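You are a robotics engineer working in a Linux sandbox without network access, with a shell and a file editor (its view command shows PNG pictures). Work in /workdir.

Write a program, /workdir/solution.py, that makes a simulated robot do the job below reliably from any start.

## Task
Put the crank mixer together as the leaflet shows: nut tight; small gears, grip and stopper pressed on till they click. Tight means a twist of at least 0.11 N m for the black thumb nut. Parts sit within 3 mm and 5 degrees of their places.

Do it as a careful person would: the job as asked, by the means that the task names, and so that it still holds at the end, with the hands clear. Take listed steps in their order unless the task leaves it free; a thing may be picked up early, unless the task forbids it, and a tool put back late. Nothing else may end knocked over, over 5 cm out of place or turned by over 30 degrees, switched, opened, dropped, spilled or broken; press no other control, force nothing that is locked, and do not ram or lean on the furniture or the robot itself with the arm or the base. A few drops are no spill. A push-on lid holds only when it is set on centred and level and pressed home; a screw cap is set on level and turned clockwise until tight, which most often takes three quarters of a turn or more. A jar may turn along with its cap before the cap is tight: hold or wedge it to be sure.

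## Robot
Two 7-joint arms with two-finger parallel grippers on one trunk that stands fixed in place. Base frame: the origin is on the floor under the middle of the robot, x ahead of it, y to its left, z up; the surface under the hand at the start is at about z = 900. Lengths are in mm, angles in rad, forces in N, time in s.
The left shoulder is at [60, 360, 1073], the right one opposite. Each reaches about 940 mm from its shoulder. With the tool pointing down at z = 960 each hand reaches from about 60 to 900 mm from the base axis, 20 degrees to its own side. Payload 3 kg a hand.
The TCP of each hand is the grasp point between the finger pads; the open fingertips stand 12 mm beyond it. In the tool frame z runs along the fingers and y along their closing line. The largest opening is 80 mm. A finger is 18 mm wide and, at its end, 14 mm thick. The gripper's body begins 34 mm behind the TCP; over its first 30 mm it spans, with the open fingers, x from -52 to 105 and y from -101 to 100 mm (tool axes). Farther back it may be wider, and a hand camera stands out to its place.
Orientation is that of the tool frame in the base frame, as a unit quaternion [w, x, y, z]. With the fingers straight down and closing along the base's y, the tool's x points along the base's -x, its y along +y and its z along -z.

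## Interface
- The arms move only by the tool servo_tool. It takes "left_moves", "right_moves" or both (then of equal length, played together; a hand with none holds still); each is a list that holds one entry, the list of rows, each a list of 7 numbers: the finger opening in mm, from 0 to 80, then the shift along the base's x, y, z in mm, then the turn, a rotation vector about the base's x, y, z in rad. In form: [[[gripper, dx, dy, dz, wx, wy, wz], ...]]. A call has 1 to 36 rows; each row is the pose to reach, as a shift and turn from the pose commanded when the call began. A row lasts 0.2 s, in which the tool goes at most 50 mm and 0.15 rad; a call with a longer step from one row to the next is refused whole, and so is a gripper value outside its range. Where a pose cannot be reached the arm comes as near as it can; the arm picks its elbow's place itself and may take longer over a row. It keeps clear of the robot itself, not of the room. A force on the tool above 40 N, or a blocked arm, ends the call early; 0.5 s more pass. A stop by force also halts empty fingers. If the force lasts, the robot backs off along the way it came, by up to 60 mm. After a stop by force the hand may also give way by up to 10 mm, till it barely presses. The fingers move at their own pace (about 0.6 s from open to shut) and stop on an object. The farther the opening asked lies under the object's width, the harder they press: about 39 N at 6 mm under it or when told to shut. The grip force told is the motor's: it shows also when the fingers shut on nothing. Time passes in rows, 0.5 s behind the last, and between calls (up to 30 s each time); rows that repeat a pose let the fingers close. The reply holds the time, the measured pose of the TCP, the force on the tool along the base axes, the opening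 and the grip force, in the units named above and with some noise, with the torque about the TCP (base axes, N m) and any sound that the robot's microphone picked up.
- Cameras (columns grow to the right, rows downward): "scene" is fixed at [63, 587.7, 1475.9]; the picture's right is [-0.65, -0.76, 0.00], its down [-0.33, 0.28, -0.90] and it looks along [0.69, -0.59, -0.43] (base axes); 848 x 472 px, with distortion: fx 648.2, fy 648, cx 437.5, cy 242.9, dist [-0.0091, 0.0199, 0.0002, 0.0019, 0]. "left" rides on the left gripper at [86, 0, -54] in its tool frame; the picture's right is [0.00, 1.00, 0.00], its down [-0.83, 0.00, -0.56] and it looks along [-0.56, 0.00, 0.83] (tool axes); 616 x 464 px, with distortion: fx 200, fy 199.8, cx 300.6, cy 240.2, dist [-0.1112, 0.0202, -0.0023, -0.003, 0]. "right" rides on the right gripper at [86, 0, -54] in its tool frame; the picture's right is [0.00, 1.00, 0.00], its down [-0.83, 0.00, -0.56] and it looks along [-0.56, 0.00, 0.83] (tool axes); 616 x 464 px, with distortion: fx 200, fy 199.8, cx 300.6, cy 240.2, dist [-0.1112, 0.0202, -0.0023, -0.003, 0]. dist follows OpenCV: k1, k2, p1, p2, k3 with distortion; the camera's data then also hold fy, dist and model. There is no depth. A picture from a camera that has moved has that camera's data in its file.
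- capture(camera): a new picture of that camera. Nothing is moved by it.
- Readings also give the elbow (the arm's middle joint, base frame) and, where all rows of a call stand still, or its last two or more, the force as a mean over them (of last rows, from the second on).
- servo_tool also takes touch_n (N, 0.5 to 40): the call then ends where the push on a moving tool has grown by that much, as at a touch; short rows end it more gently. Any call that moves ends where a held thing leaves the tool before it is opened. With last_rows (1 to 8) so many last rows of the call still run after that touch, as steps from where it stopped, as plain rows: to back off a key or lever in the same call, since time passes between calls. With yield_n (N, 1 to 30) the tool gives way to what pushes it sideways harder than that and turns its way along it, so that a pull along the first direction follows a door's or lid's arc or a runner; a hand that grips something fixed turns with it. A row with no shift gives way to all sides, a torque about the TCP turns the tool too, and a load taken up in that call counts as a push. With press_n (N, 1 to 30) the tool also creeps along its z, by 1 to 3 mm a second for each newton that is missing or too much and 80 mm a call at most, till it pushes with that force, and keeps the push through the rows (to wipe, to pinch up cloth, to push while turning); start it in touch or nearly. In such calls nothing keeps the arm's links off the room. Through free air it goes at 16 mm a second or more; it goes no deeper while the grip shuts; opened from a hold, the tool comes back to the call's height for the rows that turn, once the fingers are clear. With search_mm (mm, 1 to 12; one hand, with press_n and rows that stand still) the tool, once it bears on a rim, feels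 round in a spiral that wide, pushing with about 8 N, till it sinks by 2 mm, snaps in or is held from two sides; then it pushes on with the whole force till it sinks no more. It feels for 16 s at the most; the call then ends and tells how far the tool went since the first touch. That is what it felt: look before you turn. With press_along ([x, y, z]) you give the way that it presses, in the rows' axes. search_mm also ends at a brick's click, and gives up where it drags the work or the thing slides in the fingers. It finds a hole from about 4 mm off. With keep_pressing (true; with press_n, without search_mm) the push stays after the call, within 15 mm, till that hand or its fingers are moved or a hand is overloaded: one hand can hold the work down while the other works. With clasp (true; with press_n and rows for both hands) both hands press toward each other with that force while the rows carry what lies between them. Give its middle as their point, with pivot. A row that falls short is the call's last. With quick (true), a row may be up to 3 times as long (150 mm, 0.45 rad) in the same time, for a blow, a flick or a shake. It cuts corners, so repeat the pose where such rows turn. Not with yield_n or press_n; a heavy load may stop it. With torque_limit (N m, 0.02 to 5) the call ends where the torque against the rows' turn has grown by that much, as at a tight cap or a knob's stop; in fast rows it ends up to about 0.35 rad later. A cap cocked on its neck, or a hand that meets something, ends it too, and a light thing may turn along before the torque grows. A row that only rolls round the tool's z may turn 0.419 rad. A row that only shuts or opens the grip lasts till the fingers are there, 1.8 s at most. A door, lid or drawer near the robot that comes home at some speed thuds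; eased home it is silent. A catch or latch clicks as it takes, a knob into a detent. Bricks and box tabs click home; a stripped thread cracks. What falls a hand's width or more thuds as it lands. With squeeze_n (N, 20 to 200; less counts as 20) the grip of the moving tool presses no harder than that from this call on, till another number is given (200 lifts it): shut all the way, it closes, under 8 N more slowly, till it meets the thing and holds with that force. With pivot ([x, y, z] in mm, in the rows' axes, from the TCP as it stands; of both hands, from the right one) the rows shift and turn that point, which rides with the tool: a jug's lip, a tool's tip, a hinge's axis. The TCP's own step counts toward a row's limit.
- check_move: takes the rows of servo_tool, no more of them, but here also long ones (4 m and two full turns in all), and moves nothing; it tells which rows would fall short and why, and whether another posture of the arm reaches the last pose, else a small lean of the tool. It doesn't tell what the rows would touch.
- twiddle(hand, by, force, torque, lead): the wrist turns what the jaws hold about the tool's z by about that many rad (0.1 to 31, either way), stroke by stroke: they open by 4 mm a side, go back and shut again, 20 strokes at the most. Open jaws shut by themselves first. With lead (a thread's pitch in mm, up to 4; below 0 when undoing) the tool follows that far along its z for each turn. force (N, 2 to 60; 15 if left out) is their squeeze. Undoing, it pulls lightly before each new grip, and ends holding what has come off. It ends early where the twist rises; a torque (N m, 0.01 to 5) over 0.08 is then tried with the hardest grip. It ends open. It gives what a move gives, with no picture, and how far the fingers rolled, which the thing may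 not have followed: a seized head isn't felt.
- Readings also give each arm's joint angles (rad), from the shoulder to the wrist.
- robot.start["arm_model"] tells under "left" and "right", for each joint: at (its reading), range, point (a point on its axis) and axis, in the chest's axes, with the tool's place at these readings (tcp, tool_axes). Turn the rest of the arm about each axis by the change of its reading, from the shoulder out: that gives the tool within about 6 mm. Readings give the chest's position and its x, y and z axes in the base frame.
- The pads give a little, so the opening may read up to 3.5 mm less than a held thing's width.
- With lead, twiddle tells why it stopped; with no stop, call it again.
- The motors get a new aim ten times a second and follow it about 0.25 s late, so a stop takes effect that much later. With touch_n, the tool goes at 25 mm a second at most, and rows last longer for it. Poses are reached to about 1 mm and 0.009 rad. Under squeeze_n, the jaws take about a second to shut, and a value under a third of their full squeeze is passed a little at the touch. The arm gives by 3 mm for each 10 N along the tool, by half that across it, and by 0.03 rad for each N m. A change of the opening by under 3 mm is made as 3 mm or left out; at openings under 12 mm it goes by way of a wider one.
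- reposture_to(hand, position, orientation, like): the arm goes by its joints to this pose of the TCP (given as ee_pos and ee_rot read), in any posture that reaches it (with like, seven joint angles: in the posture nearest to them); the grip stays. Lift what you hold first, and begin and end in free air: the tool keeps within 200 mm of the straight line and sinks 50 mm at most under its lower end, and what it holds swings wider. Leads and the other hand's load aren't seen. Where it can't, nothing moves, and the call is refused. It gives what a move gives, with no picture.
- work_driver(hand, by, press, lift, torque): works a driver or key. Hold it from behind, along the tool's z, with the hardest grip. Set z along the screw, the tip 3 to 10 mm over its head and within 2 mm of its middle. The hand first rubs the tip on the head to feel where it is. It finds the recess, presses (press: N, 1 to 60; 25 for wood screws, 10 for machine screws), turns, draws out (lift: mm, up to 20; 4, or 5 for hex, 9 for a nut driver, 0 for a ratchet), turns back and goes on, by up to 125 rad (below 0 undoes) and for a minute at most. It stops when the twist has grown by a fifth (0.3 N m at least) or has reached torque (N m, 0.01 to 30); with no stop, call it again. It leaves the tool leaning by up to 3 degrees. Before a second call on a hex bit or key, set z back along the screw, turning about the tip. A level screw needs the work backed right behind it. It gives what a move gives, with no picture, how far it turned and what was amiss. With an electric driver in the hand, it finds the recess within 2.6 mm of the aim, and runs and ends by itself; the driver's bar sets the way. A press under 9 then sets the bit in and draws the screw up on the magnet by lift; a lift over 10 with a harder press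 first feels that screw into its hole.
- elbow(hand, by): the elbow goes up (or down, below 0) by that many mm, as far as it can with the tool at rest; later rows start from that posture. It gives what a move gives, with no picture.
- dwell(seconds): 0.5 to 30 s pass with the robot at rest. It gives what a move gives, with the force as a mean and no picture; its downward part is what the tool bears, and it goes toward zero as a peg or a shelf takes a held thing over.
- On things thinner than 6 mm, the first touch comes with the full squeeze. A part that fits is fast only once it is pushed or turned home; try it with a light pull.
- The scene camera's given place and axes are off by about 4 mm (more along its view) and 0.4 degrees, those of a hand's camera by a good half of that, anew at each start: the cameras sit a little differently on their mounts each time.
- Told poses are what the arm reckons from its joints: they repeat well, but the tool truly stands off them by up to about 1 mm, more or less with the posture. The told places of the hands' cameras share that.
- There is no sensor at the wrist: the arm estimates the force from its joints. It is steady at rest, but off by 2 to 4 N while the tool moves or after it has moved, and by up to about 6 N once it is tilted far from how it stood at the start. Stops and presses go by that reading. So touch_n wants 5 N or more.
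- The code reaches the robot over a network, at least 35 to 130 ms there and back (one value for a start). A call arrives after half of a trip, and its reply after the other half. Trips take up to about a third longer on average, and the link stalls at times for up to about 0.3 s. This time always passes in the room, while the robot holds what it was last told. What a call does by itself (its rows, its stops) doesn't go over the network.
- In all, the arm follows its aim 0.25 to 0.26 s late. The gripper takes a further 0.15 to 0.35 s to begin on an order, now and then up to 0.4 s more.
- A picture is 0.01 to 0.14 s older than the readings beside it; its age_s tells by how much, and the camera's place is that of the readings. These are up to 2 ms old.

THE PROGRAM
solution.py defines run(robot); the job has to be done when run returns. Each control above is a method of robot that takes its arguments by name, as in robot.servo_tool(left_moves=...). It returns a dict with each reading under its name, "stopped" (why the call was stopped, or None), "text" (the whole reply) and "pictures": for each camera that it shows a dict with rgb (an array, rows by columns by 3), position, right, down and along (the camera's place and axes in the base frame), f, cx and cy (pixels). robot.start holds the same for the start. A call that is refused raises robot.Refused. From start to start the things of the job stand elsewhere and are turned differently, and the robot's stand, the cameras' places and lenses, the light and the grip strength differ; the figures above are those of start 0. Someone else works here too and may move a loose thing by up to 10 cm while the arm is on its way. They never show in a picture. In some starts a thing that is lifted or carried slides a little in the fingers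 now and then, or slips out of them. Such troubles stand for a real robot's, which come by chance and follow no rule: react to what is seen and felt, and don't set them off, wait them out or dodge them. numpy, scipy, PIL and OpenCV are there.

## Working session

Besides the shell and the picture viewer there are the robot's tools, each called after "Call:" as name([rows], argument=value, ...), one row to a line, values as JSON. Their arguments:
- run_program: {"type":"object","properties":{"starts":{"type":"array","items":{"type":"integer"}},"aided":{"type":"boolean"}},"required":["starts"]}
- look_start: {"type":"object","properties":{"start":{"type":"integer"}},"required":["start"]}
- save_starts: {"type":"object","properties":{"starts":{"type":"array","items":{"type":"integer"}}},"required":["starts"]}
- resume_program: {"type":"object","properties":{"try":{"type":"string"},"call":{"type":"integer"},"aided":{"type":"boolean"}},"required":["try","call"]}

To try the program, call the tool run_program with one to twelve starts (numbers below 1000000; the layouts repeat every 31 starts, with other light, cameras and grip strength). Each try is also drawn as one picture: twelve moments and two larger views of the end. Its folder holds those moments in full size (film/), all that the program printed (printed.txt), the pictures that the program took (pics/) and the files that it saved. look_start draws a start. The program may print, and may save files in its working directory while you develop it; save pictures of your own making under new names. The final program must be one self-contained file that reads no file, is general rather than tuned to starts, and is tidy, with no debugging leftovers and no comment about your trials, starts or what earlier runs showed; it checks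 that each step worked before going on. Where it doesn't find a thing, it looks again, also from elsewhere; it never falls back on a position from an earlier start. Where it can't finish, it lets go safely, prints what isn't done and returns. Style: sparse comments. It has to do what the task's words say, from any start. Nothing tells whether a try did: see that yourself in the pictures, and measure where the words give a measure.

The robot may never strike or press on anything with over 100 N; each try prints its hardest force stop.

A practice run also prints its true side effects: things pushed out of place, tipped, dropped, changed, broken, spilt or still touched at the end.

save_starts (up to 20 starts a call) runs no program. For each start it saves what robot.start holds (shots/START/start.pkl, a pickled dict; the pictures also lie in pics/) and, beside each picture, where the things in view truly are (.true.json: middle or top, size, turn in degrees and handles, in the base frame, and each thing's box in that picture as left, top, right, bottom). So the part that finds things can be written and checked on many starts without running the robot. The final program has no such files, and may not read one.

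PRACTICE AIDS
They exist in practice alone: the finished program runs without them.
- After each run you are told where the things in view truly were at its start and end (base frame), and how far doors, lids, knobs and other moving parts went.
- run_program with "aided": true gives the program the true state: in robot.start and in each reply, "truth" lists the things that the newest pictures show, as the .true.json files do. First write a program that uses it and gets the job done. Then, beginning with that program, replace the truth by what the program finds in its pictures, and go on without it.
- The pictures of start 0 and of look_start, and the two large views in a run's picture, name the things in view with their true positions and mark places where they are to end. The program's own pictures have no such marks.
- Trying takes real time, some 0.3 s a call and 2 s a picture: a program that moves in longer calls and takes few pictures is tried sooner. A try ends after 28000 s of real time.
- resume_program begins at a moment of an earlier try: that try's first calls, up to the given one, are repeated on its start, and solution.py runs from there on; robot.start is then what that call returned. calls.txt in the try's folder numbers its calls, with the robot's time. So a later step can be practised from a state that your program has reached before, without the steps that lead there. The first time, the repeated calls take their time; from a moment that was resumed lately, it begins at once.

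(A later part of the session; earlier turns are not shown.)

View /workdir/pics/m.png

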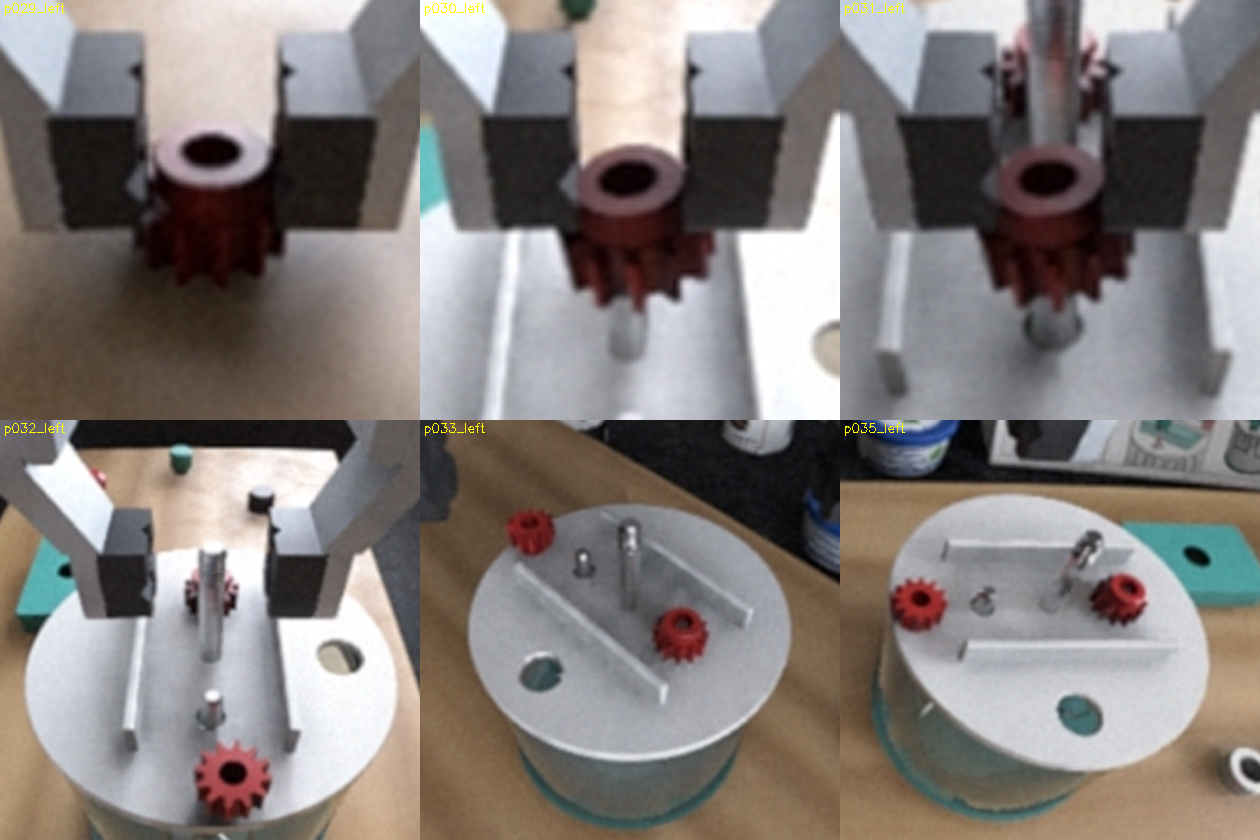

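```bash
cd /workdir && sed -n '1,/plan small gear/p' runs/028_start124/log.txt | cut -c1-170 | grep -v "check jar"; grep -h "twist\|square" runs/028_start135/log.txt; for s in 124 125 126 128 129 130 131 132 133; do echo $s; grep -h "twist\|square" runs/028_start$s/log.txt | cut -c1-90; done
```

```text
 t12 left felt 964.0
 t28 right felt 963.8
stock top 964.0 bias 0.2 missing [] cpu 27: 
   #4 track jar L0.68 q0.45 at [709.7  -9.8 964. ] yaw -0.6
   #5 track jar L0.67 q0.42 at [689.3  -0.3 964. ] yaw -0.8
 t83 left plan beater [ 749.09  114.99 1042.5    -1.57    0.  ]
   #6 part beater L0.00 q0.32 at [749.8 115.4 964. ] yaw -0.2
   #7 part beater L0.00 q0.33 at [749.8 115.1 964. ] yaw -0.3
   #9 hold q0.39 steady q0.43  at [ 689.3  -26.2 1071.7] yaw -0.7
   #9 track jar L0.90 q0.47 at [689.9  -0.3 964. ] yaw -0.3
   #10 hold q0.39 steady q0.40  at [ 689.5  -27.4 1007.1] yaw 0.1
   #10 track jar L0.87 q0.46 at [689.8  -0.9 964. ] yaw -0.2
   aim off [-0.1  0.5] stance [ 689.67  -27.98 1085.43   -1.57   -0.  ]
 t105 left lower dz -0.1 F1.2 w10.8
   #11 track jar L0.86 q0.38 at [689.8  -0.8 964. ] yaw -0.2
   #11 fitted 0.36 beater L0.00 q0.36 at [689.7 -27.7 973. ] yaw 0.2
 t107 left plan beater [ 834.06  114.93 1045.35   -2.36   -0.5 ]
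   #12 part beater L0.00 q0.26 at [835.4 115.5 964. ] yaw 0.0
   #13 part beater L0.00 q0.25 at [835.2 115.2 964. ] yaw -0.7
   #15 hold q0.31 steady q0.31  at [ 689.6   26.2 1080.3] yaw -0.3
   #15 track jar L0.89 q0.37 at [690.2   0.2 964. ] yaw -0.2
   #16 hold q0.31 steady q0.37  at [ 689.8   27.  1007.5] yaw -0.3
   #16 track jar L0.88 q0.43 at [689.5  -0.1 964. ] yaw 7.9
   aim off [0.6 0. ] stance [ 685.58   26.32 1088.97   -2.21   -0.5 ]
 t127 left lower dz 27.8 F2.1 w10.8
 t129 left lower dz 27.7 F1.7 w10.8
   t137.1 ! the left tool went since the first touch: [3.8, 0.5, -28.6] stopped in row 6 (left hand): it sank and bears again, or is held from two sides; the commanded po
 t138 left lower dz -0.8 F11.2 w10.8
   #17 track jar L0.85 q0.38 at [689.7  -0.2 964. ] yaw 0.1
   #17 fitted 0.27 beater L0.00 q0.27 at [689.5  26.7 973. ] yaw 9.3
 t142 left plan lid [ 780.02  263.96 1004.     -3.14    0.  ]
   #18 part lid L0.97 q0.64 at [780.3 264.7 964. ] yaw 0.0
   #19 part lid L0.98 q0.64 at [780.1 265.3 964. ] yaw 0.1
   #21 hold q0.60 steady q0.55  at [ 689.5   -0.9 1079.8] yaw 0.1
   aim off [ 0.1 -0.7] stance [ 690.09   -0.27 1117.9    -3.14    0.  ]
 t160 left lower dz -0.0 F0.5 w7.0
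   #22 track lid L0.97 q0.64 at [ 690.1   -0.5 1049. ] yaw 0.0
   #22 fitted 1.60 lid L0.97 q0.64 at [ 690.    -0.5 1049. ] yaw 0.0
 t162 left plan small gear [640.52 239.79 982.    -2.36   0.  ]
 t439 right twist 0.206 idle 0.231 dz 145.1 F7.8 w20.7
 t456 right square lid -6.0 crank -0.9 offset [-0.4   0.44  0.  ]
 t476 right square lid -0.3 crank -0.4 offset [0.41 0.6  0.  ]
 t561 right square lid -0.3 crank 0.6 offset [0.8  0.17 0.  ]
124
 t416 right twist 0.284 idle 0.086 dz 143.9 F6.4 w21.1
 t431 right square lid -6.0 crank 0.9 offset [ 0.55 -0.23  0.  ]
 t451 right square lid -0.8 crank 1.7 offset [ 0.39 -0.19  0.  ]
 t533 right square lid -1.2 crank 2.1 offset [0.83 0.1  0.  ]
 t551 right square lid -1.2 crank 0.9 offset [ 0.74 -0.01  0.  ]
125
 t387 right twist 0.406 idle -0.092 dz 146.5 F7.6 w20.9
 t403 right square lid -6.0 crank 0.4 offset [-0.46 -0.41  0.  ]
 t423 right square lid -1.1 crank 1.5 offset [0.47 0.33 0.  ]
 t509 right square lid -1.1 crank 2.7 offset [0.21 0.58 0.  ]
 t526 right square lid -1.3 crank 1.4 offset [0.04 0.6  0.  ]
126
 t392 right twist 0.209 idle 0.031 dz 145.6 F7.0 w21.3
 t407 right square lid -4.1 crank -0.6 offset [-0.22  0.29  0.  ]
 t427 right square lid -1.0 crank -0.1 offset [-0.01 -0.08  0.  ]
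 t508 right square lid -1.7 crank 1.8 offset [0.94 0.09 0.  ]
 t533 left square lid -0.6 crank 2.2 offset [ 0.05 -0.14  0.  ]
 t551 left square lid -0.6 crank 0.3 offset [0.04 0.05 0.  ]
128
 t401 right twist 0.222 idle 0.021 dz 143.2 F6.2 w21.1
 t417 right square lid -6.0 crank -0.6 offset [-0.22  0.1   0.  ]
 t438 right square lid -0.4 crank 1.1 offset [0.63 0.07 0.  ]
 t521 right square lid -0.6 crank 2.2 offset [0.94 0.55 0.  ]
 t547 left square lid -0.2 crank 2.4 offset [0.44 0.03 0.  ]
 t565 left square lid -0.2 crank -0.7 offset [ 0.54 -0.15  0.  ]
129
 t448 right twist 0.380 idle -0.127 dz 143.7 F6.9 w20.9
 t463 right square lid -6.0 crank -0.4 offset [-0.53 -0.13  0.  ]
 t483 right square lid -0.1 crank 0.8 offset [0.74 0.31 0.  ]
 t562 right square lid -0.0 crank 1.0 offset [0.7  0.43 0.  ]
130
 t491 right twist 0.404 idle -0.027 dz 143.9 F6.3 w21.1
 t506 right square lid -6.0 crank -0.9 offset [-0.59  0.5   0.  ]
 t527 right square lid -0.8 crank -0.0 offset [ 0.55 -0.43  0.  ]
 t609 right square lid -1.5 crank 0.6 offset [ 0.38 -0.55  0.  ]
 t633 left square lid 0.1 crank 0.6 offset [-0.32 -0.53  0.  ]
131
 t401 right twist 0.321 idle -0.117 dz 143.1 F8.0 w21.0
 t415 right square lid -6.0 crank 0.4 offset [0.14 0.9  0.  ]
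 t436 right square lid -0.5 crank 0.1 offset [-0.03  0.61  0.  ]
 t510 right square lid -0.6 crank 0.7 offset [-0.31  0.76  0.  ]
132
 t423 right twist 0.245 idle -0.010 dz 144.0 F6.4 w21.0
 t437 right square lid -6.0 crank 1.1 offset [0.53 0.74 0.  ]
 t457 right square lid -1.2 crank 2.6 offset [0.69 0.03 0.  ]
 t537 right square lid -1.1 crank 3.3 offset [2.01 0.61 0.  ]
 t562 left square lid 0.2 crank 3.2 offset [-0.03  0.57  0.  ]
 t580 left square lid 0.2 crank -0.4 offset [-0.14  0.28  0.  ]
133
 t385 right twist 0.333 idle -0.148 dz 143.3 F6.3 w21.1
 t400 right square lid -6.0 crank 1.6 offset [0.06 0.71 0.  ]
 t420 right square lid -0.7 crank 2.4 offset [0.73 0.44 0.  ]
 t499 right square lid -0.7 crank 3.4 offset [1.13 0.87 0.  ]
 t524 left square lid 0.1 crank 3.7 offset [0.88 0.09 0.  ]
 t541 left square lid 0.1 crank -0.1 offset [1.   0.09 0.  ]
```

```bash
cd /workdir; ls; wc -l src/*.py; cat dev/build.py; cat dev/hooks.py; cat dev/ed.py
```

```text
dev
pics
runs
shots
solution.py
src
src_023
src_027
start0
tab.py
  269 src/a_geometry.py
  305 src/b_vision.py
  180 src/c_motion.py
  835 src/d_job.py
 1589 total
import glob,sys,re
src=''.join(open(f).read() for f in sorted(glob.glob('/workdir/src/[a-z]_*.py')))
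if 'final' in sys.argv:
    src=''.join(l for l in src.splitlines(True) if not l.rstrip().endswith('# DEV'))
else:
    src+=open('/workdir/dev/hooks.py').read()
    for f in sys.argv[1:]: src+='\n'+open(f).read()
compile(src,'solution.py','exec')
open('/workdir/solution.py','w').write(src)
print(len(src.splitlines()),'lines')


# DEV hooks
import pickle, time, traceback
np.set_printoptions(precision=2, suppress=True, linewidth=200)
import builtins
_log = open('log.txt', 'w')
def print(*a):
    builtins.print(*a, file=_log, flush=True)
    if a and isinstance(a[0], str) and not a[0].startswith((' ', 'stock')): builtins.print(*a)
_NAMES = {'mixer jar': JAR, 'wire beater': BEATER, 'geared lid': LID, 'large yellow gear': WHEEL, 'gear cover': COVER, 'white crank': CRANK, 'small red gear': PINION, 'black thumb nut': NUT, 'red crank grip': GRIP, 'teal stopper': STOPPER}
_S = {'n': 0, 'clock': 0, 'job': None, 'truth': []}
def _tposes(T):
    out = []
    for t in T:
        if t['name'] in _NAMES and 'yaw' in t:
            s = _NAMES[t['name']]; P = upright(t['centre'][0], t['centre'][1], t['foot_top_z'][0], np.radians(t['yaw'] + 90))
            if s is CRANK: P = P @ Pose((0, 24.5, 0))
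            P.t = t; out.append((s, P))
    return out
def _true(shape, pose, T):
    shape = next((s for s in _NAMES.values() if s.name == shape.name), shape)
    c = [p for s, p in _tposes(T) if s is shape]
    return min(c, key=lambda p: norm(p.p - pose.p)) if c else None
def _err(shape, pose, T, tool=None):
    t = _true(shape, pose, T)
    if not t: return f'at {pose.p.round(1)} yaw {np.degrees(pose.yaw):.1f}'
    d = pose(shape.middle) - t.t['centre'] if t.t['tilt'] > 45 else pose.p - t.p
    if tool is not None:
        h = tool.R[:, 1]; d = np.array([d[0] * h[1] - d[1] * h[0], d[0] * h[0] + d[1] * h[1], d[2]])
    return f'err {d.round(1)}' + (f' yaw {np.degrees(wrap(pose.yaw - t.yaw, shape.period)):.1f}' if shape.period else '') + (f" tilt {t.t['tilt']}" if t.t['tilt'] > 1 else '') + (f' TIPPED{pose.tipped} {np.degrees(pose.yaw):.0f} ({t.t["yaw"]})' if pose.tipped else '')
def note(tag, shape, pose, view, others):
    print(f"   #{view.n} {tag} {shape.name} L{likeness(view, shape, pose, others) if shape.paint != 'metal' else 0:.2f} q{quality(shape, pose, [view], others):.2f}", _err(shape, pose, view.truth, view.tool))
def _six(a, b):
    d = a @ b.inv(); return f'{(a.p - b.p).round(1)} pitch {np.degrees(rotvec(d.R)[1]):.1f}'
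def note_hold(part, view, fit, a, b, steady, slid, has):
    print(f"   #{view.n} hold q{fit:.2f} steady q{a:.2f}" + (f' loose q{b:.2f} {_six(slid, part.reference[1])}' if b else ''), 'SLID' * bool(has), _err(part.shape, view.tool @ part.held, view.truth, view.tool))
def note_aim(part, seat, arm):
    print('   aim off', ((arm.tool @ part.held).p - seat.p)[:2].round(1), 'stance', arm.stance.round(2))
def trace(tag, arm, v=None):
    print(f" t{_S['clock']:.0f} {arm.name} {tag}" + (f' dz {v:.1f} F{arm.push} w{arm.width}' if v is not None else '') + '')
_read = Arm.read
def read(self, reply):
    _read(self, reply); _S['clock'] = reply['clock']
    extra = [l for l in reply['text'].split('\n') if not any(l.startswith(k) for k in ('clock', 'left_', 'right_', 'chest', 'left joints', 'right joints', 'head pan')) and 'as much as was asked' not in l and 'stops so far' not in l]
    if extra and reply['clock'] > 0: print(f"   t{reply['clock']} !", *[e[:200] for e in extra])
Arm.read = read
def look(self):
    rep = self.robot.capture(camera=self.name)
    v = View(rep['pictures'][self.name], self.mount, self.tool, self.width); v.truth = rep.get('truth') or []; v.n = _S['n']
    job = _S['job']; rep['hand'] = (self.tool.p, self.tool.R, self.width); rep['mount'] = (self.mount.p, self.mount.R)
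    rep['things'] = [(s.name, p.p, p.R) for s, p in job.things()]; rep['top'] = job.board.top
    rep['load'] = job.load and (job.load.shape.name, job.load.held.p, job.load.held.R)
    pickle.dump(rep, open(f"p{_S['n']:03d}_{self.name}.pkl", 'wb')); _S['n'] += 1
    return v
Arm.look = look
_stock = Job.take_stock
def take_stock(self, views):
    t = time.process_time(); m = _stock(self, views); T = [t for v in views for t in v.truth]
    bad = [(s, p) for s, p in self.things() if _true(s, p, T) and (norm(_true(s, p, T).p - p.p) > 2.2 or _true(s, p, T).t['tilt'] > 2 or s.period and abs(wrap(_true(s, p, T).yaw - p.yaw, s.period)) > 0.05)]
    print(f'stock top {self.board.top:.1f} bias {self.arms[1].bias:.1f} missing {m} cpu {time.process_time() - t:.0f}:', '; '.join(f'{s.name} {_err(s, p, T)}' for s, p in bad))
    odd = {(t['name'], tuple(t['centre']), t['tilt']) for t in T if t['name'] in _NAMES and (t.get('tilt', 0) > 4 or t['foot_top_z'][0] < 960)}
    if odd: print(' odd', odd)
    return m
Job.take_stock = take_stock
_init = Job.__init__
def init(self, robot):
    _S['job'] = self; _init(self, robot)
Job.__init__ = init
_recover = Job.recover
def recover(self):
    if _S.get('troubles', 0) > _S.get('most', 6): raise self.robot.Refused('dev: too many troubles')
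    _recover(self)
Job.recover = recover
_p = print
def print(*a):
    if a and isinstance(a[0], str) and ': ' in a[0] and not a[0].startswith((' ', 'stock')): _S['troubles'] = _S.get('troubles', 0) + 1
    _p(*a)
def sub(f,a,b):
    f='/workdir/src/'+f; s=open(f).read(); assert s.count(a)==1,(f,a,s.count(a)); open(f,'w').write(s.replace(a,b))
def rep(f,start,end,new):
    f='/workdir/src/'+f; s=open(f).read(); assert s.count(start)==1,(start,s.count(start)); i=s.index(start); j=s.index(end,i+len(start)); open(f,'w').write(s[:i]+new+s[j:])
A,B,C,D='a_geometry.py','b_vision.py','c_motion.py','d_job.py'
```

```bash
cd /workdir; cat src/c_motion.py
```

```text
# ---------------------------------------------------------------- motion

TIP = 12.0
GIVE = 0.65  # mm that the arm yields for each newton


def tool_at(stance):
    """A stance is the TCP's x, y and z, the hand's heading and its tilt about the closing line."""
    return Pose(stance[:3], turn(UP * stance[3]) @ turn((0, -stance[4], 0)) @ np.diag([-1.0, 1.0, -1.0]))


def raised(stance, by):
    return stance + (0, 0, by, 0, 0)


def tip_depth(tilt):
    return TIP * np.cos(tilt) + 9 * abs(np.sin(tilt))


def fingertips(point, heading, tilt=0.0):
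    """The stance over a point in which the fingers reach down to it."""
    return np.r_[point + tip_depth(tilt) * UP, heading, tilt]


def carrying(held, foot, heading):
    """The stance in which a part, held so in the tool's frame, stands upright with its foot at this point."""
    stance = np.array([0, 0, 0, heading, np.arctan2(-held.R[0, 2], -held.R[2, 2])])
    stance[:3] = foot - tool_at(stance)(held.p)
    return stance


def clearance(stance, opening, cloud):
    points = tool_at(stance).inv()(cloud[cloud[:, 2] > stance[2] - 30])
    points = points[(abs(points[:, :2]) < 125).all(1)]
    folded = np.c_[points[:, 0], abs(points[:, 1]) - opening / 2, points[:, 2]]
    return min([s.distance(points[points[:, 2] < -18]).min(initial=99) for s in (*BODY.solids, WRIST)] +
               [s.distance(folded[(abs(folded) < (26, 45, 40)).all(1)]).min(initial=99) for s in FINGER.solids])


class Arm:
    REACH = 710.0
    CROSSING = 215.0  # beyond this it would come near the other, parked hand

    def __init__(self, robot, name):
        self.robot, self.name, self.side = robot, name, 1 if name == 'left' else -1
        model = robot.start['arm_model'][name]
        self.shoulder = robot.start['chest position'] + np.dot(model['point'][0], robot.start['chest axes'])
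        self.roll_range = np.sort(self.side * np.array(model['range'][6])) + (0.25, -0.25)
        self.bias, self.opening, self.holding, self.clicked = 0.0, 80.0, False, False
        self.read(robot.start)
        self.aim, self.trust = self.tool, 1
        picture = robot.start['pictures'][name]
        self.mount = self.tool.inv() @ told_camera(picture)
        self.first_view = View(picture, self.mount, self.tool, self.width)

    def read(self, reply):
        position, rotation, force, moment, joints, self.width = (reply[f'{self.name}_{key}'] for key in (
            'ee_pos', 'ee_rot', 'wrist_force', 'moment', 'joint angles', 'gripper_width'))
        self.tool = Pose(position + self.bias * UP, Rotation.from_quat(np.roll(rotation, -1)).as_matrix())
        self.push, self.twist, self.wrist_roll = force[2], moment[2], self.side * joints[6]
        self.clicked |= 'snap' in reply['text']

    def look(self):
        return View(self.robot.capture(camera=self.name)['pictures'][self.name], self.mount, self.tool, self.width)

    def calibrate(self, views):
        self.mount = calibrate([self.first_view, *views])
        for view in (self.first_view, *views):
            view.remount(self.mount)

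    def bearing(self, point):
        return np.arctan2(point[1] - self.shoulder[1], point[0] - self.shoulder[0])

    @property
    def stance(self):
        R, near = self.aim.R, self.bearing(self.aim.p) + self.wrist_roll
        return np.r_[self.aim.p, near + wrap(np.arctan2(-R[0, 1], R[1, 1]) - near), np.arctan2(-R[2, 0], -R[2, 2])]

    def stretch(self, stance):
        """Distance from the shoulder to the wrist."""
        axis = tool_at(stance).R[:, 2]
        way = stance[:3] - 207 * axis - self.shoulder
        return np.hypot(norm(way - (way @ axis) * axis) - 88, way @ axis)

    def reaches(self, stance):
        return self.stretch(stance) <= self.REACH and self.side * stance[1] > -self.CROSSING

    def unwound(self, stance):
        """The stance with its heading within the wrist's range, None if there is none."""
        low, high = self.bearing(stance) + self.roll_range
        heading = low + (stance[3] - low) % (2 * np.pi)
        return np.r_[stance[:3], heading, stance[4]] if heading <= high else None

    def drawn_in(self, stance):
        stance = np.array(stance, float)
        inward = (self.shoulder - stance[:3])[:2]
        for _ in range(250):
            if self.stretch(stance) <= self.REACH + 2:
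                break
            stance[:2] += inward / norm(inward)
        return stance

    def send(self, rows, **options):
        """Plays rows of shift and turn; says whether the call was cut short."""
        moves = [[[float(self.opening), *map(float, row)] for row in rows]]
        try:
            reply = self.robot.servo_tool(**{f'{self.name}_moves': moves}, **options)
        except self.robot.Refused as refusal:
            raise Trouble(f'a move was refused ({refusal})') from refusal
        self.read(reply)

        # Rows count from the commanded pose, which is not told: it is tracked as a running mean of the readings.
        aim = Pose(self.aim.p + rows[-1][:3], turn(rows[-1][3:]) @ self.aim.R)
        if 'press_n' in options:
            self.aim, self.trust = self.tool.moved(-GIVE * self.push * UP), 0
        elif reply['stopped'] or norm(aim.p - self.tool.p) > 2.5:
            self.aim, self.trust = self.tool, 0
        elif np.any(rows) and 'touch_n' not in options:
            self.trust = min(self.trust + 1, 6)
            self.aim = Pose(aim.p + (self.tool.p - aim.p) / self.trust,
                            turn(rotvec(self.tool.R @ aim.R.T) / self.trust) @ aim.R)
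        else:
            self.aim = aim

        if self.holding and self.width < 2:
            self.holding = False
            raise Trouble('it slipped out of the fingers')
        return reply['stopped']

    def go(self, *goals, **options):
        """Straight from goal to goal. With touch_n it goes slowly and says whether it touched something."""
        path, here = [], self.stance
        for goal in goals:
            way = goal - here
            steps = (4, 4, 2.8) if 'touch_n' in options else (33, 33, 25 if way[2] > 0 else 14)
            n = int(max(norm(way[:3] / steps), norm(way[3:]) / 0.13)) + 1
            path += [tool_at(self.drawn_in(here + way * (i + 1) / n)) for i in range(n)]
            here = goal
        for i in range(0, len(path), 22):
            stopped = self.send([np.r_[t.p - self.aim.p, rotvec(t.R @ self.aim.R.T)] for t in path[i:i + 22]], **options)
            if stopped and 'touch_n' not in options:
                raise Trouble(f'the arm was {stopped}')
            if stopped:
                return True
        return False

    def jaws(self, opening, **options):
        self.opening, self.holding = opening, False
        self.send([np.zeros(6)], **options)

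    def shut_on(self, width):
        self.jaws(0)
        if abs(self.width - width) > min(3.5, width / 2):
            self.jaws(min(79, max(width, self.width) + 15))
            raise Lost('the fingers did not close on it')

    def roll(self, by, **options):
        n = int(abs(by) / 0.41) + 1
        self.send([np.r_[np.zeros(5), by * (i + 1) / n] for i in range(n)], **options)

    def mean_twist(self, **options):
        """The torque against turning clockwise. A single reading is too rough, so this is the mean over many steps."""
        twists = []
        for _ in range(16):
            self.roll(-0.028, **options)
            twists.append(self.twist)
        return np.mean(twists[2:])

    def press(self, force, way=np.zeros(3), **options):
        """Bears down with this force, and slides that way meanwhile."""
        n = int(min(norm(way) / 6, 29)) + 1
        rows = [np.r_[way * np.clip((i - 3) / n, 0, 1), 0, 0, 0] for i in range(n + 5)]
        self.send(rows, press_n=force, press_along=[0, 0, -1], **options)

    def ease(self):
        """Takes the push off, so that the hand doesn't jump when it lets go."""
        if self.push > 5:
            self.go(raised(self.stance, GIVE * (self.push - 2)))
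```

```bash
cd /workdir; sed -n 1,420p src/d_job.py
```

```text
# ---------------------------------------------------------------- the job

TILTS = (0.0, 0.15, 0.3, -0.15, -0.3, -0.5, -0.7)
LEAN_OVER = -0.72  # the steepest tilt in which the fingers still reach the board
THREAD, LEAD, TIGHT = 7.5, 1.25, 0.11
SPAN = 738  # how far from its shoulder a hand works over the mixer
LID_PLAY = np.radians(6)  # how far the beaters let the lid turn on the jar


class Part:
    """seat: its foot in the finished mixer. entry, release: heights of its foot just before it meets its pin or hole,
    and where it is let go. grip: the TCP's height over its foot. width: what the jaws then read.
    flank: for a part that can topple, the point and the width by which it is taken when it lies."""

    def __init__(self, shape, seat, entry, release, grip, width, across=False, clicks=False, flank=None):
        self.shape, self.seat, self.entry, self.release = shape, Pose(seat), entry, release
        self.grip, self.width, self.across, self.clicks, self.flank = grip, width, across, clicks, flank
        self.pose = self.held = self.reference = self.taken = None
        self.fitted = self.done = self.upset = False

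    @property
    def attitudes(self):
        if not (self.upset and self.flank):
            return {STANDING}
        return {STANDING, LYING} if self.shape is BEATER else {STANDING, LYING, INVERTED}

    @property
    def gripped(self):
        return self.flank[1] if self.pose.lies else self.width

    @property
    def opening(self):
        return min(79.0, self.gripped + 20)


def leaflet():
    return [*(Part(BEATER, (0, y, 9), 43, 9, 78.5, 10.8, flank=((-16, 0, 32), 34)) for y in (-PIN_Y, PIN_Y)),
            Part(LID, (0, 0, 85), 114, 85, 40, 7.2),
            *(Part(PINION, (0, y, 97.5), 114, 104.2, 18, 15, clicks=True) for y in (-PIN_Y, PIN_Y)),
            Part(WHEEL, (0, 0, 97), 145, 97, 30.5, 13),
            Part(COVER, (0, 0, 97), 145, 97, 15, 57.4, across=True),
            Part(CRANK, (0, 0, 114), 145, 114.5, 14, 23, across=True),
            Part(NUT, (0, 0, 127.5), 145, 127.5 + THREAD, 16, 21),
            Part(GRIP, (0, -THROW, 122), 145, 123.7, 29, 20.7, clicks=True, flank=((0, 0, 24), 20.7)),
            Part(STOPPER, (FILLER_X, 0, 90), 104, 91, 23, 19.7, clicks=True, flank=((0, 0, 18), 19.7))]


class Job:
    def __init__(self, robot):
        self.robot = robot
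        self.arms = [Arm(robot, 'left'), Arm(robot, 'right')]
        self.parts = leaflet()
        self.lid, self.cover, self.crank, self.nut, self.grip = (
            next(part for part in self.parts if part.shape is shape) for shape in (LID, COVER, CRANK, NUT, GRIP))
        self.board = self.active = self.load = None
        self.base = None  # the jar's foot, turned as the lid once that is on
        self.lid_turn = self.crank_turn = 0.0  # of the lid on the jar, and of the crank on the lid
        self.unscrewed = 0.0
        self.pegs = []
        self.unsure = False

    # ------------------------------------------------------------ what stands where

    def seat(self, part):
        swung = self.crank_turn if part in (self.crank, self.grip) else 0.0
        return self.base @ upright(0, 0, 0, swung) @ part.seat

    def things(self, *without):
        found = [(JAR, self.base)] if self.base and JAR not in without else []
        for part in self.parts:
            pose = self.seat(part) if part.fitted else self.active.tool @ part.held if part.held else part.pose
            if pose and part not in without:
                found.append((part.shape, pose))
        return found

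    def mixer(self):
        """The shape by which the mixer is best seen, its pose, and the things that may hide it."""
        fitted = [part for part in self.parts if part.fitted]
        if not self.lid.fitted:
            return JARS[len(fitted)], self.base, self.things(JAR, *fitted)
        fixed = [part for part in fitted if part.done and part.shape in (PINION, WHEEL, COVER, STOPPER)]
        shape = LID.joined([(part.shape, part.seat.p - self.lid.seat.p) for part in fixed])
        return shape, self.seat(self.lid), self.things(self.lid, *fixed)

    def obstacles(self, *without):
        things = self.things(self.load, *without) + [(PEG, peg) for peg in self.pegs]
        things += [(GLASS, self.base)] if self.base and JAR not in without else []
        return np.vstack([np.zeros((0, 3))] + [pose(shape.cloud) for shape, pose in things])

    def apart(self, shape, pose, others):
        return all(norm((pose(shape.middle) - place(other.middle))[:2]) > 0.7 * (shape.girth + other.girth)
                   for other, place in others)

    # ------------------------------------------------------------ looking

    def prepare(self):
        for arm in self.arms:
            arm.calibrate([])
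        self.board = Board([arm.first_view for arm in self.arms])
        self.level_arms()
        views = []
        for arm in self.arms[::-1]:
            mine = self.overview(arm, 0)
            arm.calibrate(mine)
            views += mine
        self.survey(views)

    def level_arms(self):
        """Both hands touch the board till they agree on its height; from then on they reckon it alike."""
        felt = [np.inf, np.inf]
        for _ in range(6):
            higher = int(np.argmax(felt))
            felt[higher] = self.feel_board(self.arms[higher])
            if max(felt) < min(felt) + 3:
                self.board.top = felt[0]
                self.arms[1].bias, self.arms[1].trust = felt[0] - felt[1], 0
                return
        raise Trouble('the board is not felt where it is seen')

    def feel_board(self, arm):
        """The height of a bare spot near a front corner."""
        board = self.board
        spots = board.spots(10, 30)
        corner = np.array([board.low[0], board.middle[1] + arm.side * (board.high[1] - board.middle[1])])
        room = np.array([norm(board.clutter - spot[:2]).min(initial=50) for spot in spots])
        spot = spots[np.argmin(norm(spots[:, :2] - corner) - 10 * room)]
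        board.clutter = np.vstack([board.clutter, spot[:2]])
        stance = np.r_[spot + TIP * UP, 0, 0]
        self.use(arm)
        arm.opening = 0
        arm.go(raised(stance, 130), raised(stance, 62))
        felt = arm.tool.p[2] - TIP if arm.go(raised(stance, -15), touch_n=6) else np.inf
        trace(f'felt {felt:.1f}', arm)  # DEV
        arm.go(raised(stance, 130))
        return felt

    def overview(self, arm, round_):
        vantages = ([(-45, 280, 0), (-45, 90, 0)], [(0, 250, -0.9), (-20, 40, 0.9)], [(-110, 330, 0.5), (-110, 140, -0.4)])
        self.use(arm)
        arm.opening = 80
        views = []
        for dx, dy, heading in vantages[round_]:
            x, y = self.board.middle + (dx, arm.side * dy)
            self.travel(arm, np.array([x, y, self.board.top + 205, arm.side * heading, 0]))
            views.append(arm.look())
        return views

    def survey(self, views=()):
        """Finds the mixer and the loose parts, looking from further places while something is missing."""
        views = list(views)
        for round_ in range(3):
            if round_ or not views:
                views += [view for arm in self.arms for view in self.overview(arm, round_)]
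            missing = self.take_stock(views)
            if not missing:
                return
        raise Trouble('not found: ' + ', '.join(missing))

    def take_stock(self, views):
        loose = [part for part in self.parts if not part.fitted]
        for part in loose:
            part.pose = None
        found = self.search(self.mixer()[0], views, self.board.top + self.lid.fitted * self.lid.seat.p[2], [], {STANDING})
        if not found:
            return ['mixer jar']
        self.rebase(found[0])
        for shape in (LID, COVER, CRANK, WHEEL, GRIP, PINION, NUT, STOPPER, BEATER):
            wanted = [part for part in loose if part.shape is shape]
            if wanted:
                attitudes = set.union(*(part.attitudes for part in wanted))
                found = self.search(shape, views, self.board.top, self.things(), attitudes)
                found = sorted(found[:len(wanted)], key=lambda pose: (pose.lies, norm(pose.p - self.base.p)))
                for part, pose in zip(wanted, found):
                    part.pose = pose
        if not self.pegs and all(part.pose for part in loose):
            self.pegs = [part.pose for part in loose if part.shape is BEATER]
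        for part in loose:
            part.upset |= not part.pose
        return [part.shape.name for part in loose if not part.pose]

    def search(self, shape, views, z, others, attitudes):
        """The two likeliest places of a shape, by how well they suit several pictures."""
        rated = []
        for tipped in attitudes:
            if shape is BEATER:
                rated += [(quality(shape, pose, views, others) - (0.16 if pose.lies else 0.09), [], pose)
                          for pose in find_beaters(views, self.board, others, tipped == LYING)]
                continue
            for pose in (pose for view in views for pose in find_painted(shape, view, self.board, z, others, tipped)[:3]):
                near = sorted(views, key=lambda view: norm(view.eye - pose.p))[:3]
                scores = sorted(likeness(view, shape, pose, others) for view in near)
                rated.append((np.mean(scores[1:]) - (0.53 if tipped == INVERTED else 0.45), near[:2], pose))
        chosen = []
        for score, near, pose in sorted(rated, key=lambda rating: -rating[0]):
            if score > 0 and len(chosen) < 2 and self.apart(shape, pose, others + [(shape, p) for p in chosen]):
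                chosen.append(settle(shape, pose, near, others, swing=max(0.1, shape.disc * shape.period / 2)) if near else pose)
        return chosen

    def rebase(self, pose):
        """Takes the jar's or the fitted lid's pose as the mixer's."""
        before = self.base or Pose()
        turned = wrap(pose.yaw - before.yaw, self.mixer()[0].period)
        self.base = upright(*pose.p[:2], self.board.top, before.yaw + turned)
        if self.lid.fitted and norm(self.base.p - before.p) < 15:
            self.lid_turn = np.clip(self.lid_turn + turned, -LID_PLAY, LID_PLAY)

    def track_mixer(self, view):
        """Updates the mixer's pose from a close picture; gives how far it was off."""
        before, (shape, pose, others) = self.base, self.mixer()
        near = scan(shape, [pose], lattice(around(24, 1.2), around(24, 1.2), [0]), [view], others)
        pose = settle(shape, near, [view], others, swing=0.7 if self.lid.fitted else 0.15)
        note('track', shape, pose, view, others)  # DEV
        if quality(shape, pose, [view], others) < 0.22:
            others = self.things(JAR, *[part for part in self.parts if part.fitted])
            found = find_painted(shape, view, self.board, pose.p[2], others)
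            pose = max([pose, *found], key=lambda pose: quality(shape, pose, [view], others))
            note('track again', shape, pose, view, others)  # DEV
            if quality(shape, pose, [view], others) < 0.17 or norm((pose.p - before.p)[:2]) > 130:
                raise Lost('the mixer is not where it was')
        self.rebase(pose)
        return norm(self.base.p - before.p)

    def check_jar(self, view, reach):
        """For pictures that show only a part of the jar: makes sure that this is still in its place."""
        others = self.things(JAR)
        if len(edges_in(view, JAR, self.base, others)[0]) > 60:
            pose = scan(JAR, [self.base], lattice(around(reach, 0.7), around(reach, 0.7), [0]), [view], others)
            note('check', JAR, pose, view, others)  # DEV
            if quality(JAR, pose, [view], others) < 0.14:
                raise Lost('the mixer is not where it was')

    def track_crank(self, view):
        """Updates where the crank's pin stands; gives the heading of the crank as a whole."""
        shape = CRANK_WITH_GRIP if self.grip.fitted else CRANK
        others = self.things(self.crank, self.grip if self.grip.fitted else None)
        pose = settle(shape, self.seat(self.crank), [view], others, reach=0.8, swing=0.7)
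        note('crank', shape, pose, view, others)  # DEV
        if quality(shape, pose, [view], others) < 0.12:
            raise Trouble('the crank is not seen on the mixer')
        pin = self.base.inv()(pose((0, -THROW, 0)))
        self.crank_turn = np.arctan2(pin[0], -pin[1])
        return pose.yaw

    def track_part(self, part, view):
        """Updates a loose part's pose from a close picture; gives how far it was off."""
        shape, before, others = part.shape, part.pose, self.things(part)
        if shape is BEATER:
            pose = settle(shape, before, [view], others, reach=4, swing=0.2 if before.lies else QUARTER / 2)
            seen = quality(shape, pose, [view], others) > 0.1
        else:
            found = [settle(shape, before, [view], others, reach=4)]
            if part.upset or evidence(view, shape, found[0], others) < 1:
                for tipped in part.attitudes:
                    found += find_painted(shape, view, self.board, self.board.top, others, tipped)
            steep = (view.eye - before.p)[2] > 0.87 * norm(view.eye - before.p)  # from above, both ends look alike
            scores = [evidence(view, shape, pose, others) * self.apart(shape, pose, others) -
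                      0.09 * (steep and pose.tipped != before.tipped) for pose in found]
            pose, seen = found[np.argmax(scores)], max(scores) > 0.7
        if not seen:
            raise Lost('it is not where it was')
        part.pose, ends = pose, [(0, 0, 0), shape.height * UP]
        note('part', shape, part.pose, view, others)  # DEV
        return norm(pose(ends) - before(ends)).max()

    def seen_in_hand(self, part, view, held, loose):
        """The held part's pose in the tool's frame, and how well it fits. loose: it may have slid a good way."""
        shape, tool = part.shape, view.tool
        pads = tool.moved(tool.R @ (0, 0, 4))
        pose = tool @ held
        if loose:
            spins = around(0.12, 0.04) if shape.period else [0]
            poses = [pads @ Pose(R=turn((0, pitch, spin))) @ pads.inv() @ pose
                     for pitch in around(0.36, 1.5 / shape.span) for spin in spins]
            pose = scan(shape, poses, lattice(around(3, 1), [0], np.arange(-6, 9)) @ tool.R.T, [view])
        spin = 0.02 if shape.period else 1e-4
        pose = refine(shape, pose, [view], (1, 0.3, 1, 1e-4, 0.05, spin) if loose else (1, 0.3, 0.02, 1e-4, 1e-4, spin),
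                      frame=pads)
        return tool.inv() @ pose, quality(shape, pose, [view])

    def keep_hold(self, part, view):
        """Keeps how the part looks in the fingers. If it didn't stand level, the picture alone tells how it is held."""
        looked, fit = self.seen_in_hand(part, view, part.held, False)
        if fit < 0.22 or fit < 0.4 and part.shape.span > 30:
            askew, askew_fit = self.seen_in_hand(part, view, part.held, True)
            if askew_fit > fit + 0.12:
                part.held, looked, fit = askew, askew, askew_fit
        part.reference = (part.held, looked, fit)

    def track_hold(self, part, view):
        """Follows the part if it slides in the fingers, by comparing with how it looked when it was gripped."""
        held, looked, fit = part.reference
        steady, steady_fit = self.seen_in_hand(part, view, looked, False)
        steady_fit -= 0.08 * max(0, norm(steady.p - looked.p) - 1)
        slid, slid_fit = self.seen_in_hand(part, view, looked, True) if steady_fit < 0.72 * fit else (steady, 0)
        has_slid = slid_fit > steady_fit + 0.08
        part.held = (slid if has_slid else steady) @ looked.inv() @ held
        note_hold(part, view, fit, steady_fit, slid_fit, steady, slid, has_slid)  # DEV
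        return has_slid

    # ------------------------------------------------------------ planning

    def rated(self, arm, stances, opening, cloud, least, rise, heading, reluctance=0.1):
        """Those of the stances that the arm can take and leave upward, with their costs, cheapest first."""
        found = []
        for stance in stances:
            stance = arm.unwound(stance)
            if stance is None or not (arm.reaches(stance) and arm.reaches(raised(stance, rise))):
                continue
            body = tool_at(stance)(BODY.cloud)
            floor = np.where(body[:, 0] < self.board.low[0] - 8, COUNTER + 10, self.board.top + 2)
            room = min(clearance(stance, opening, cloud), (body[:, 2] - floor).min())
            overhang = body[:, 0].max() - self.board.high[0]
            if room >= least and overhang < 75:
                found.append((15 / min(room + 3, 15) + 4 * abs(stance[4]) + reluctance * abs(stance[3] - heading) +
                              max(0, overhang - 30) / 10 + max(0, arm.stretch(stance) - 690) / 20, stance))
        return sorted(found, key=lambda option: option[0])

    def best_stance(self, stances, opening, cloud, least, way=np.zeros(3)):
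        """The arm and the stance in which to take hold of something and move it that way."""
        options = [(cost + 2 * (arm is not self.active), arm, stance) for arm in self.arms
                   for cost, stance in self.rated(arm, stances, opening, cloud, least, 12, arm.stance[3])]
        for _, arm, stance in sorted(options, key=lambda option: option[0]):
            if self.rated(arm, [stance + np.r_[way, 0, 0]], opening, cloud, least, 12, 0):
                return arm, stance
        raise Trouble('no hand can get at it')

    def grasps(self, arm, part, pose, tilts, cloud):
        point = pose((0, 0, part.grip - TIP))
        headings = pose.yaw + np.array([QUARTER, -QUARTER]) if part.across else HEADINGS
        if pose.tipped:
            point = np.maximum(pose(part.flank[0]) - 9 * UP, (-np.inf, -np.inf, self.board.top + 1.3))
            headings = pose.yaw + np.array([0, np.pi]) if pose.lies else HEADINGS
        stances = [fingertips(point, heading, tilt) for heading in headings for tilt in tilts]
        return self.rated(arm, stances, part.opening, cloud, 2.5, 35 if part.shape is BEATER else 10, arm.stance[3])

    def placings(self, arm, part, held, goal, cloud, rise, heading, least=0.8):
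        """Ways to hold the part upright at the goal, turned as the goal where that shows."""
        if part.shape.period:
            facing = (tool_at(carrying(held, goal.p, 0)) @ held).yaw
            headings = goal.yaw - facing + np.arange(0, 2 * np.pi - 0.1, part.shape.period)
        else:
            headings = heading + HEADINGS
        stances = [carrying(held, goal.p, h) for h in headings]
        return self.rated(arm, stances, part.gripped + 10, cloud, least, rise, heading, 3 if part.shape is BEATER else 1.5)

    def fittings(self, arm, part, held, cloud, heading, least=0.8):
        goal = self.seat(part).moved((part.release - part.seat.p[2]) * UP)
        return self.placings(arm, part, held, goal, cloud, self.clear_height(part) - part.release, heading, least)

    def clear_height(self, part):
        """The height over the board at which the part's foot passes over the mixer as it now is."""
        tops = [other.seat.p[2] + other.shape.height for other in self.parts if other.fitted]
        return max(part.entry, max(tops + [GLASS.height]) + 7)

    def plan(self, part, pose):
        """The arm and the grasp with which a part standing at this pose can be fitted, or None."""
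        if pose.tipped:
            return None
        before, part.pose = part.pose, pose
        cloud, best = self.obstacles(), (np.inf, None)
        part.pose = before
        for arm in self.arms:
            for cost, stance in self.grasps(arm, part, pose, TILTS[:1] if part.shape in (NUT, PINION) else TILTS, cloud):
                cost += 0.5 * (arm is not self.active)
                if cost > best[0] - 1:
                    break
                for more, _ in self.fittings(arm, part, tool_at(stance).inv() @ pose, cloud, stance[3])[:1]:
                    best = min(best, (cost + more, (arm, stance)), key=lambda option: option[0])
        return best[1]

    def open_spots(self, part):
        """Places with room for the part to stand, the nearest first. Standing it up is easiest at the front edge."""
        spots = self.board.spots(14, part.shape.radius + 12)
        for shape, pose in self.things(part) + [(PEG, peg) for peg in self.pegs]:
            gap = shape.radius + part.shape.radius + (30 if shape is JAR else 9)
            spots = spots[off_path(spots, pose.p, pose(shape.height * UP)) > gap]
        seat = self.seat(part).p
        handy = np.array([any(norm((np.array([spot, seat]) - arm.shoulder)[:, :2]).max() < SPAN + 8 for arm in self.arms)
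                          for spot in spots])
        cost = norm(spots - part.pose.p) + 300 * ~handy + 3 * bool(part.pose.tipped) * spots[:, 0]
        return [upright(*spot, part.pose.yaw) for spot in spots[np.argsort(cost)][:90]]

    def free_stance(self, arm, part, held):
        """A stance for standing the part on an open spot from where it can be fitted, or None."""
        cloud = self.obstacles(part)
        for pose in self.open_spots(part):
            options = self.placings(arm, part, held, pose, cloud, 12, arm.stance[3])
            if options and self.plan(part, pose):
                return options[0][1]
        return None

    # ------------------------------------------------------------ moving

    def use(self, arm):
        if self.active not in (None, arm):
            self.park(self.active)
        self.active = arm

    def park(self, arm):
        self.travel(arm, np.array([470, 370 * arm.side, COUNTER + 300, -0.3 * arm.side, 0]))

    def travel(self, arm, goal, descend=True):
        """Up, across over everything in between, and down to the goal."""
        start, cloud = arm.stance, self.obstacles()
        carried = [BODY.corners, FINGER.corners] + ([self.load.held(self.load.shape.corners)] if self.load else [])
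        hang = max(stance[2] - tool_at(stance)(np.vstack(carried))[:, 2].min() for stance in (start, goal))
        level = cloud[off_path(cloud, start, goal) < 135, 2].max(initial=self.board.top + 40) + 9 + hang
        up, over = (raised(stance, max(0, level - stance[2])) for stance in (start, goal))
        arm.go(up, over, goal) if descend else arm.go(up, over)

    def close_on(self, arm, stance, width):
        """Lowers the open fingers round something and shuts them."""
        if arm.go(stance, touch_n=10) and arm.tool.p[2] > stance[2] + 2:
            raise Lost('the fingers met something on their way down')
        arm.shut_on(width)

    def let_go(self, arm, opening, rise=30):
        arm.ease()
```

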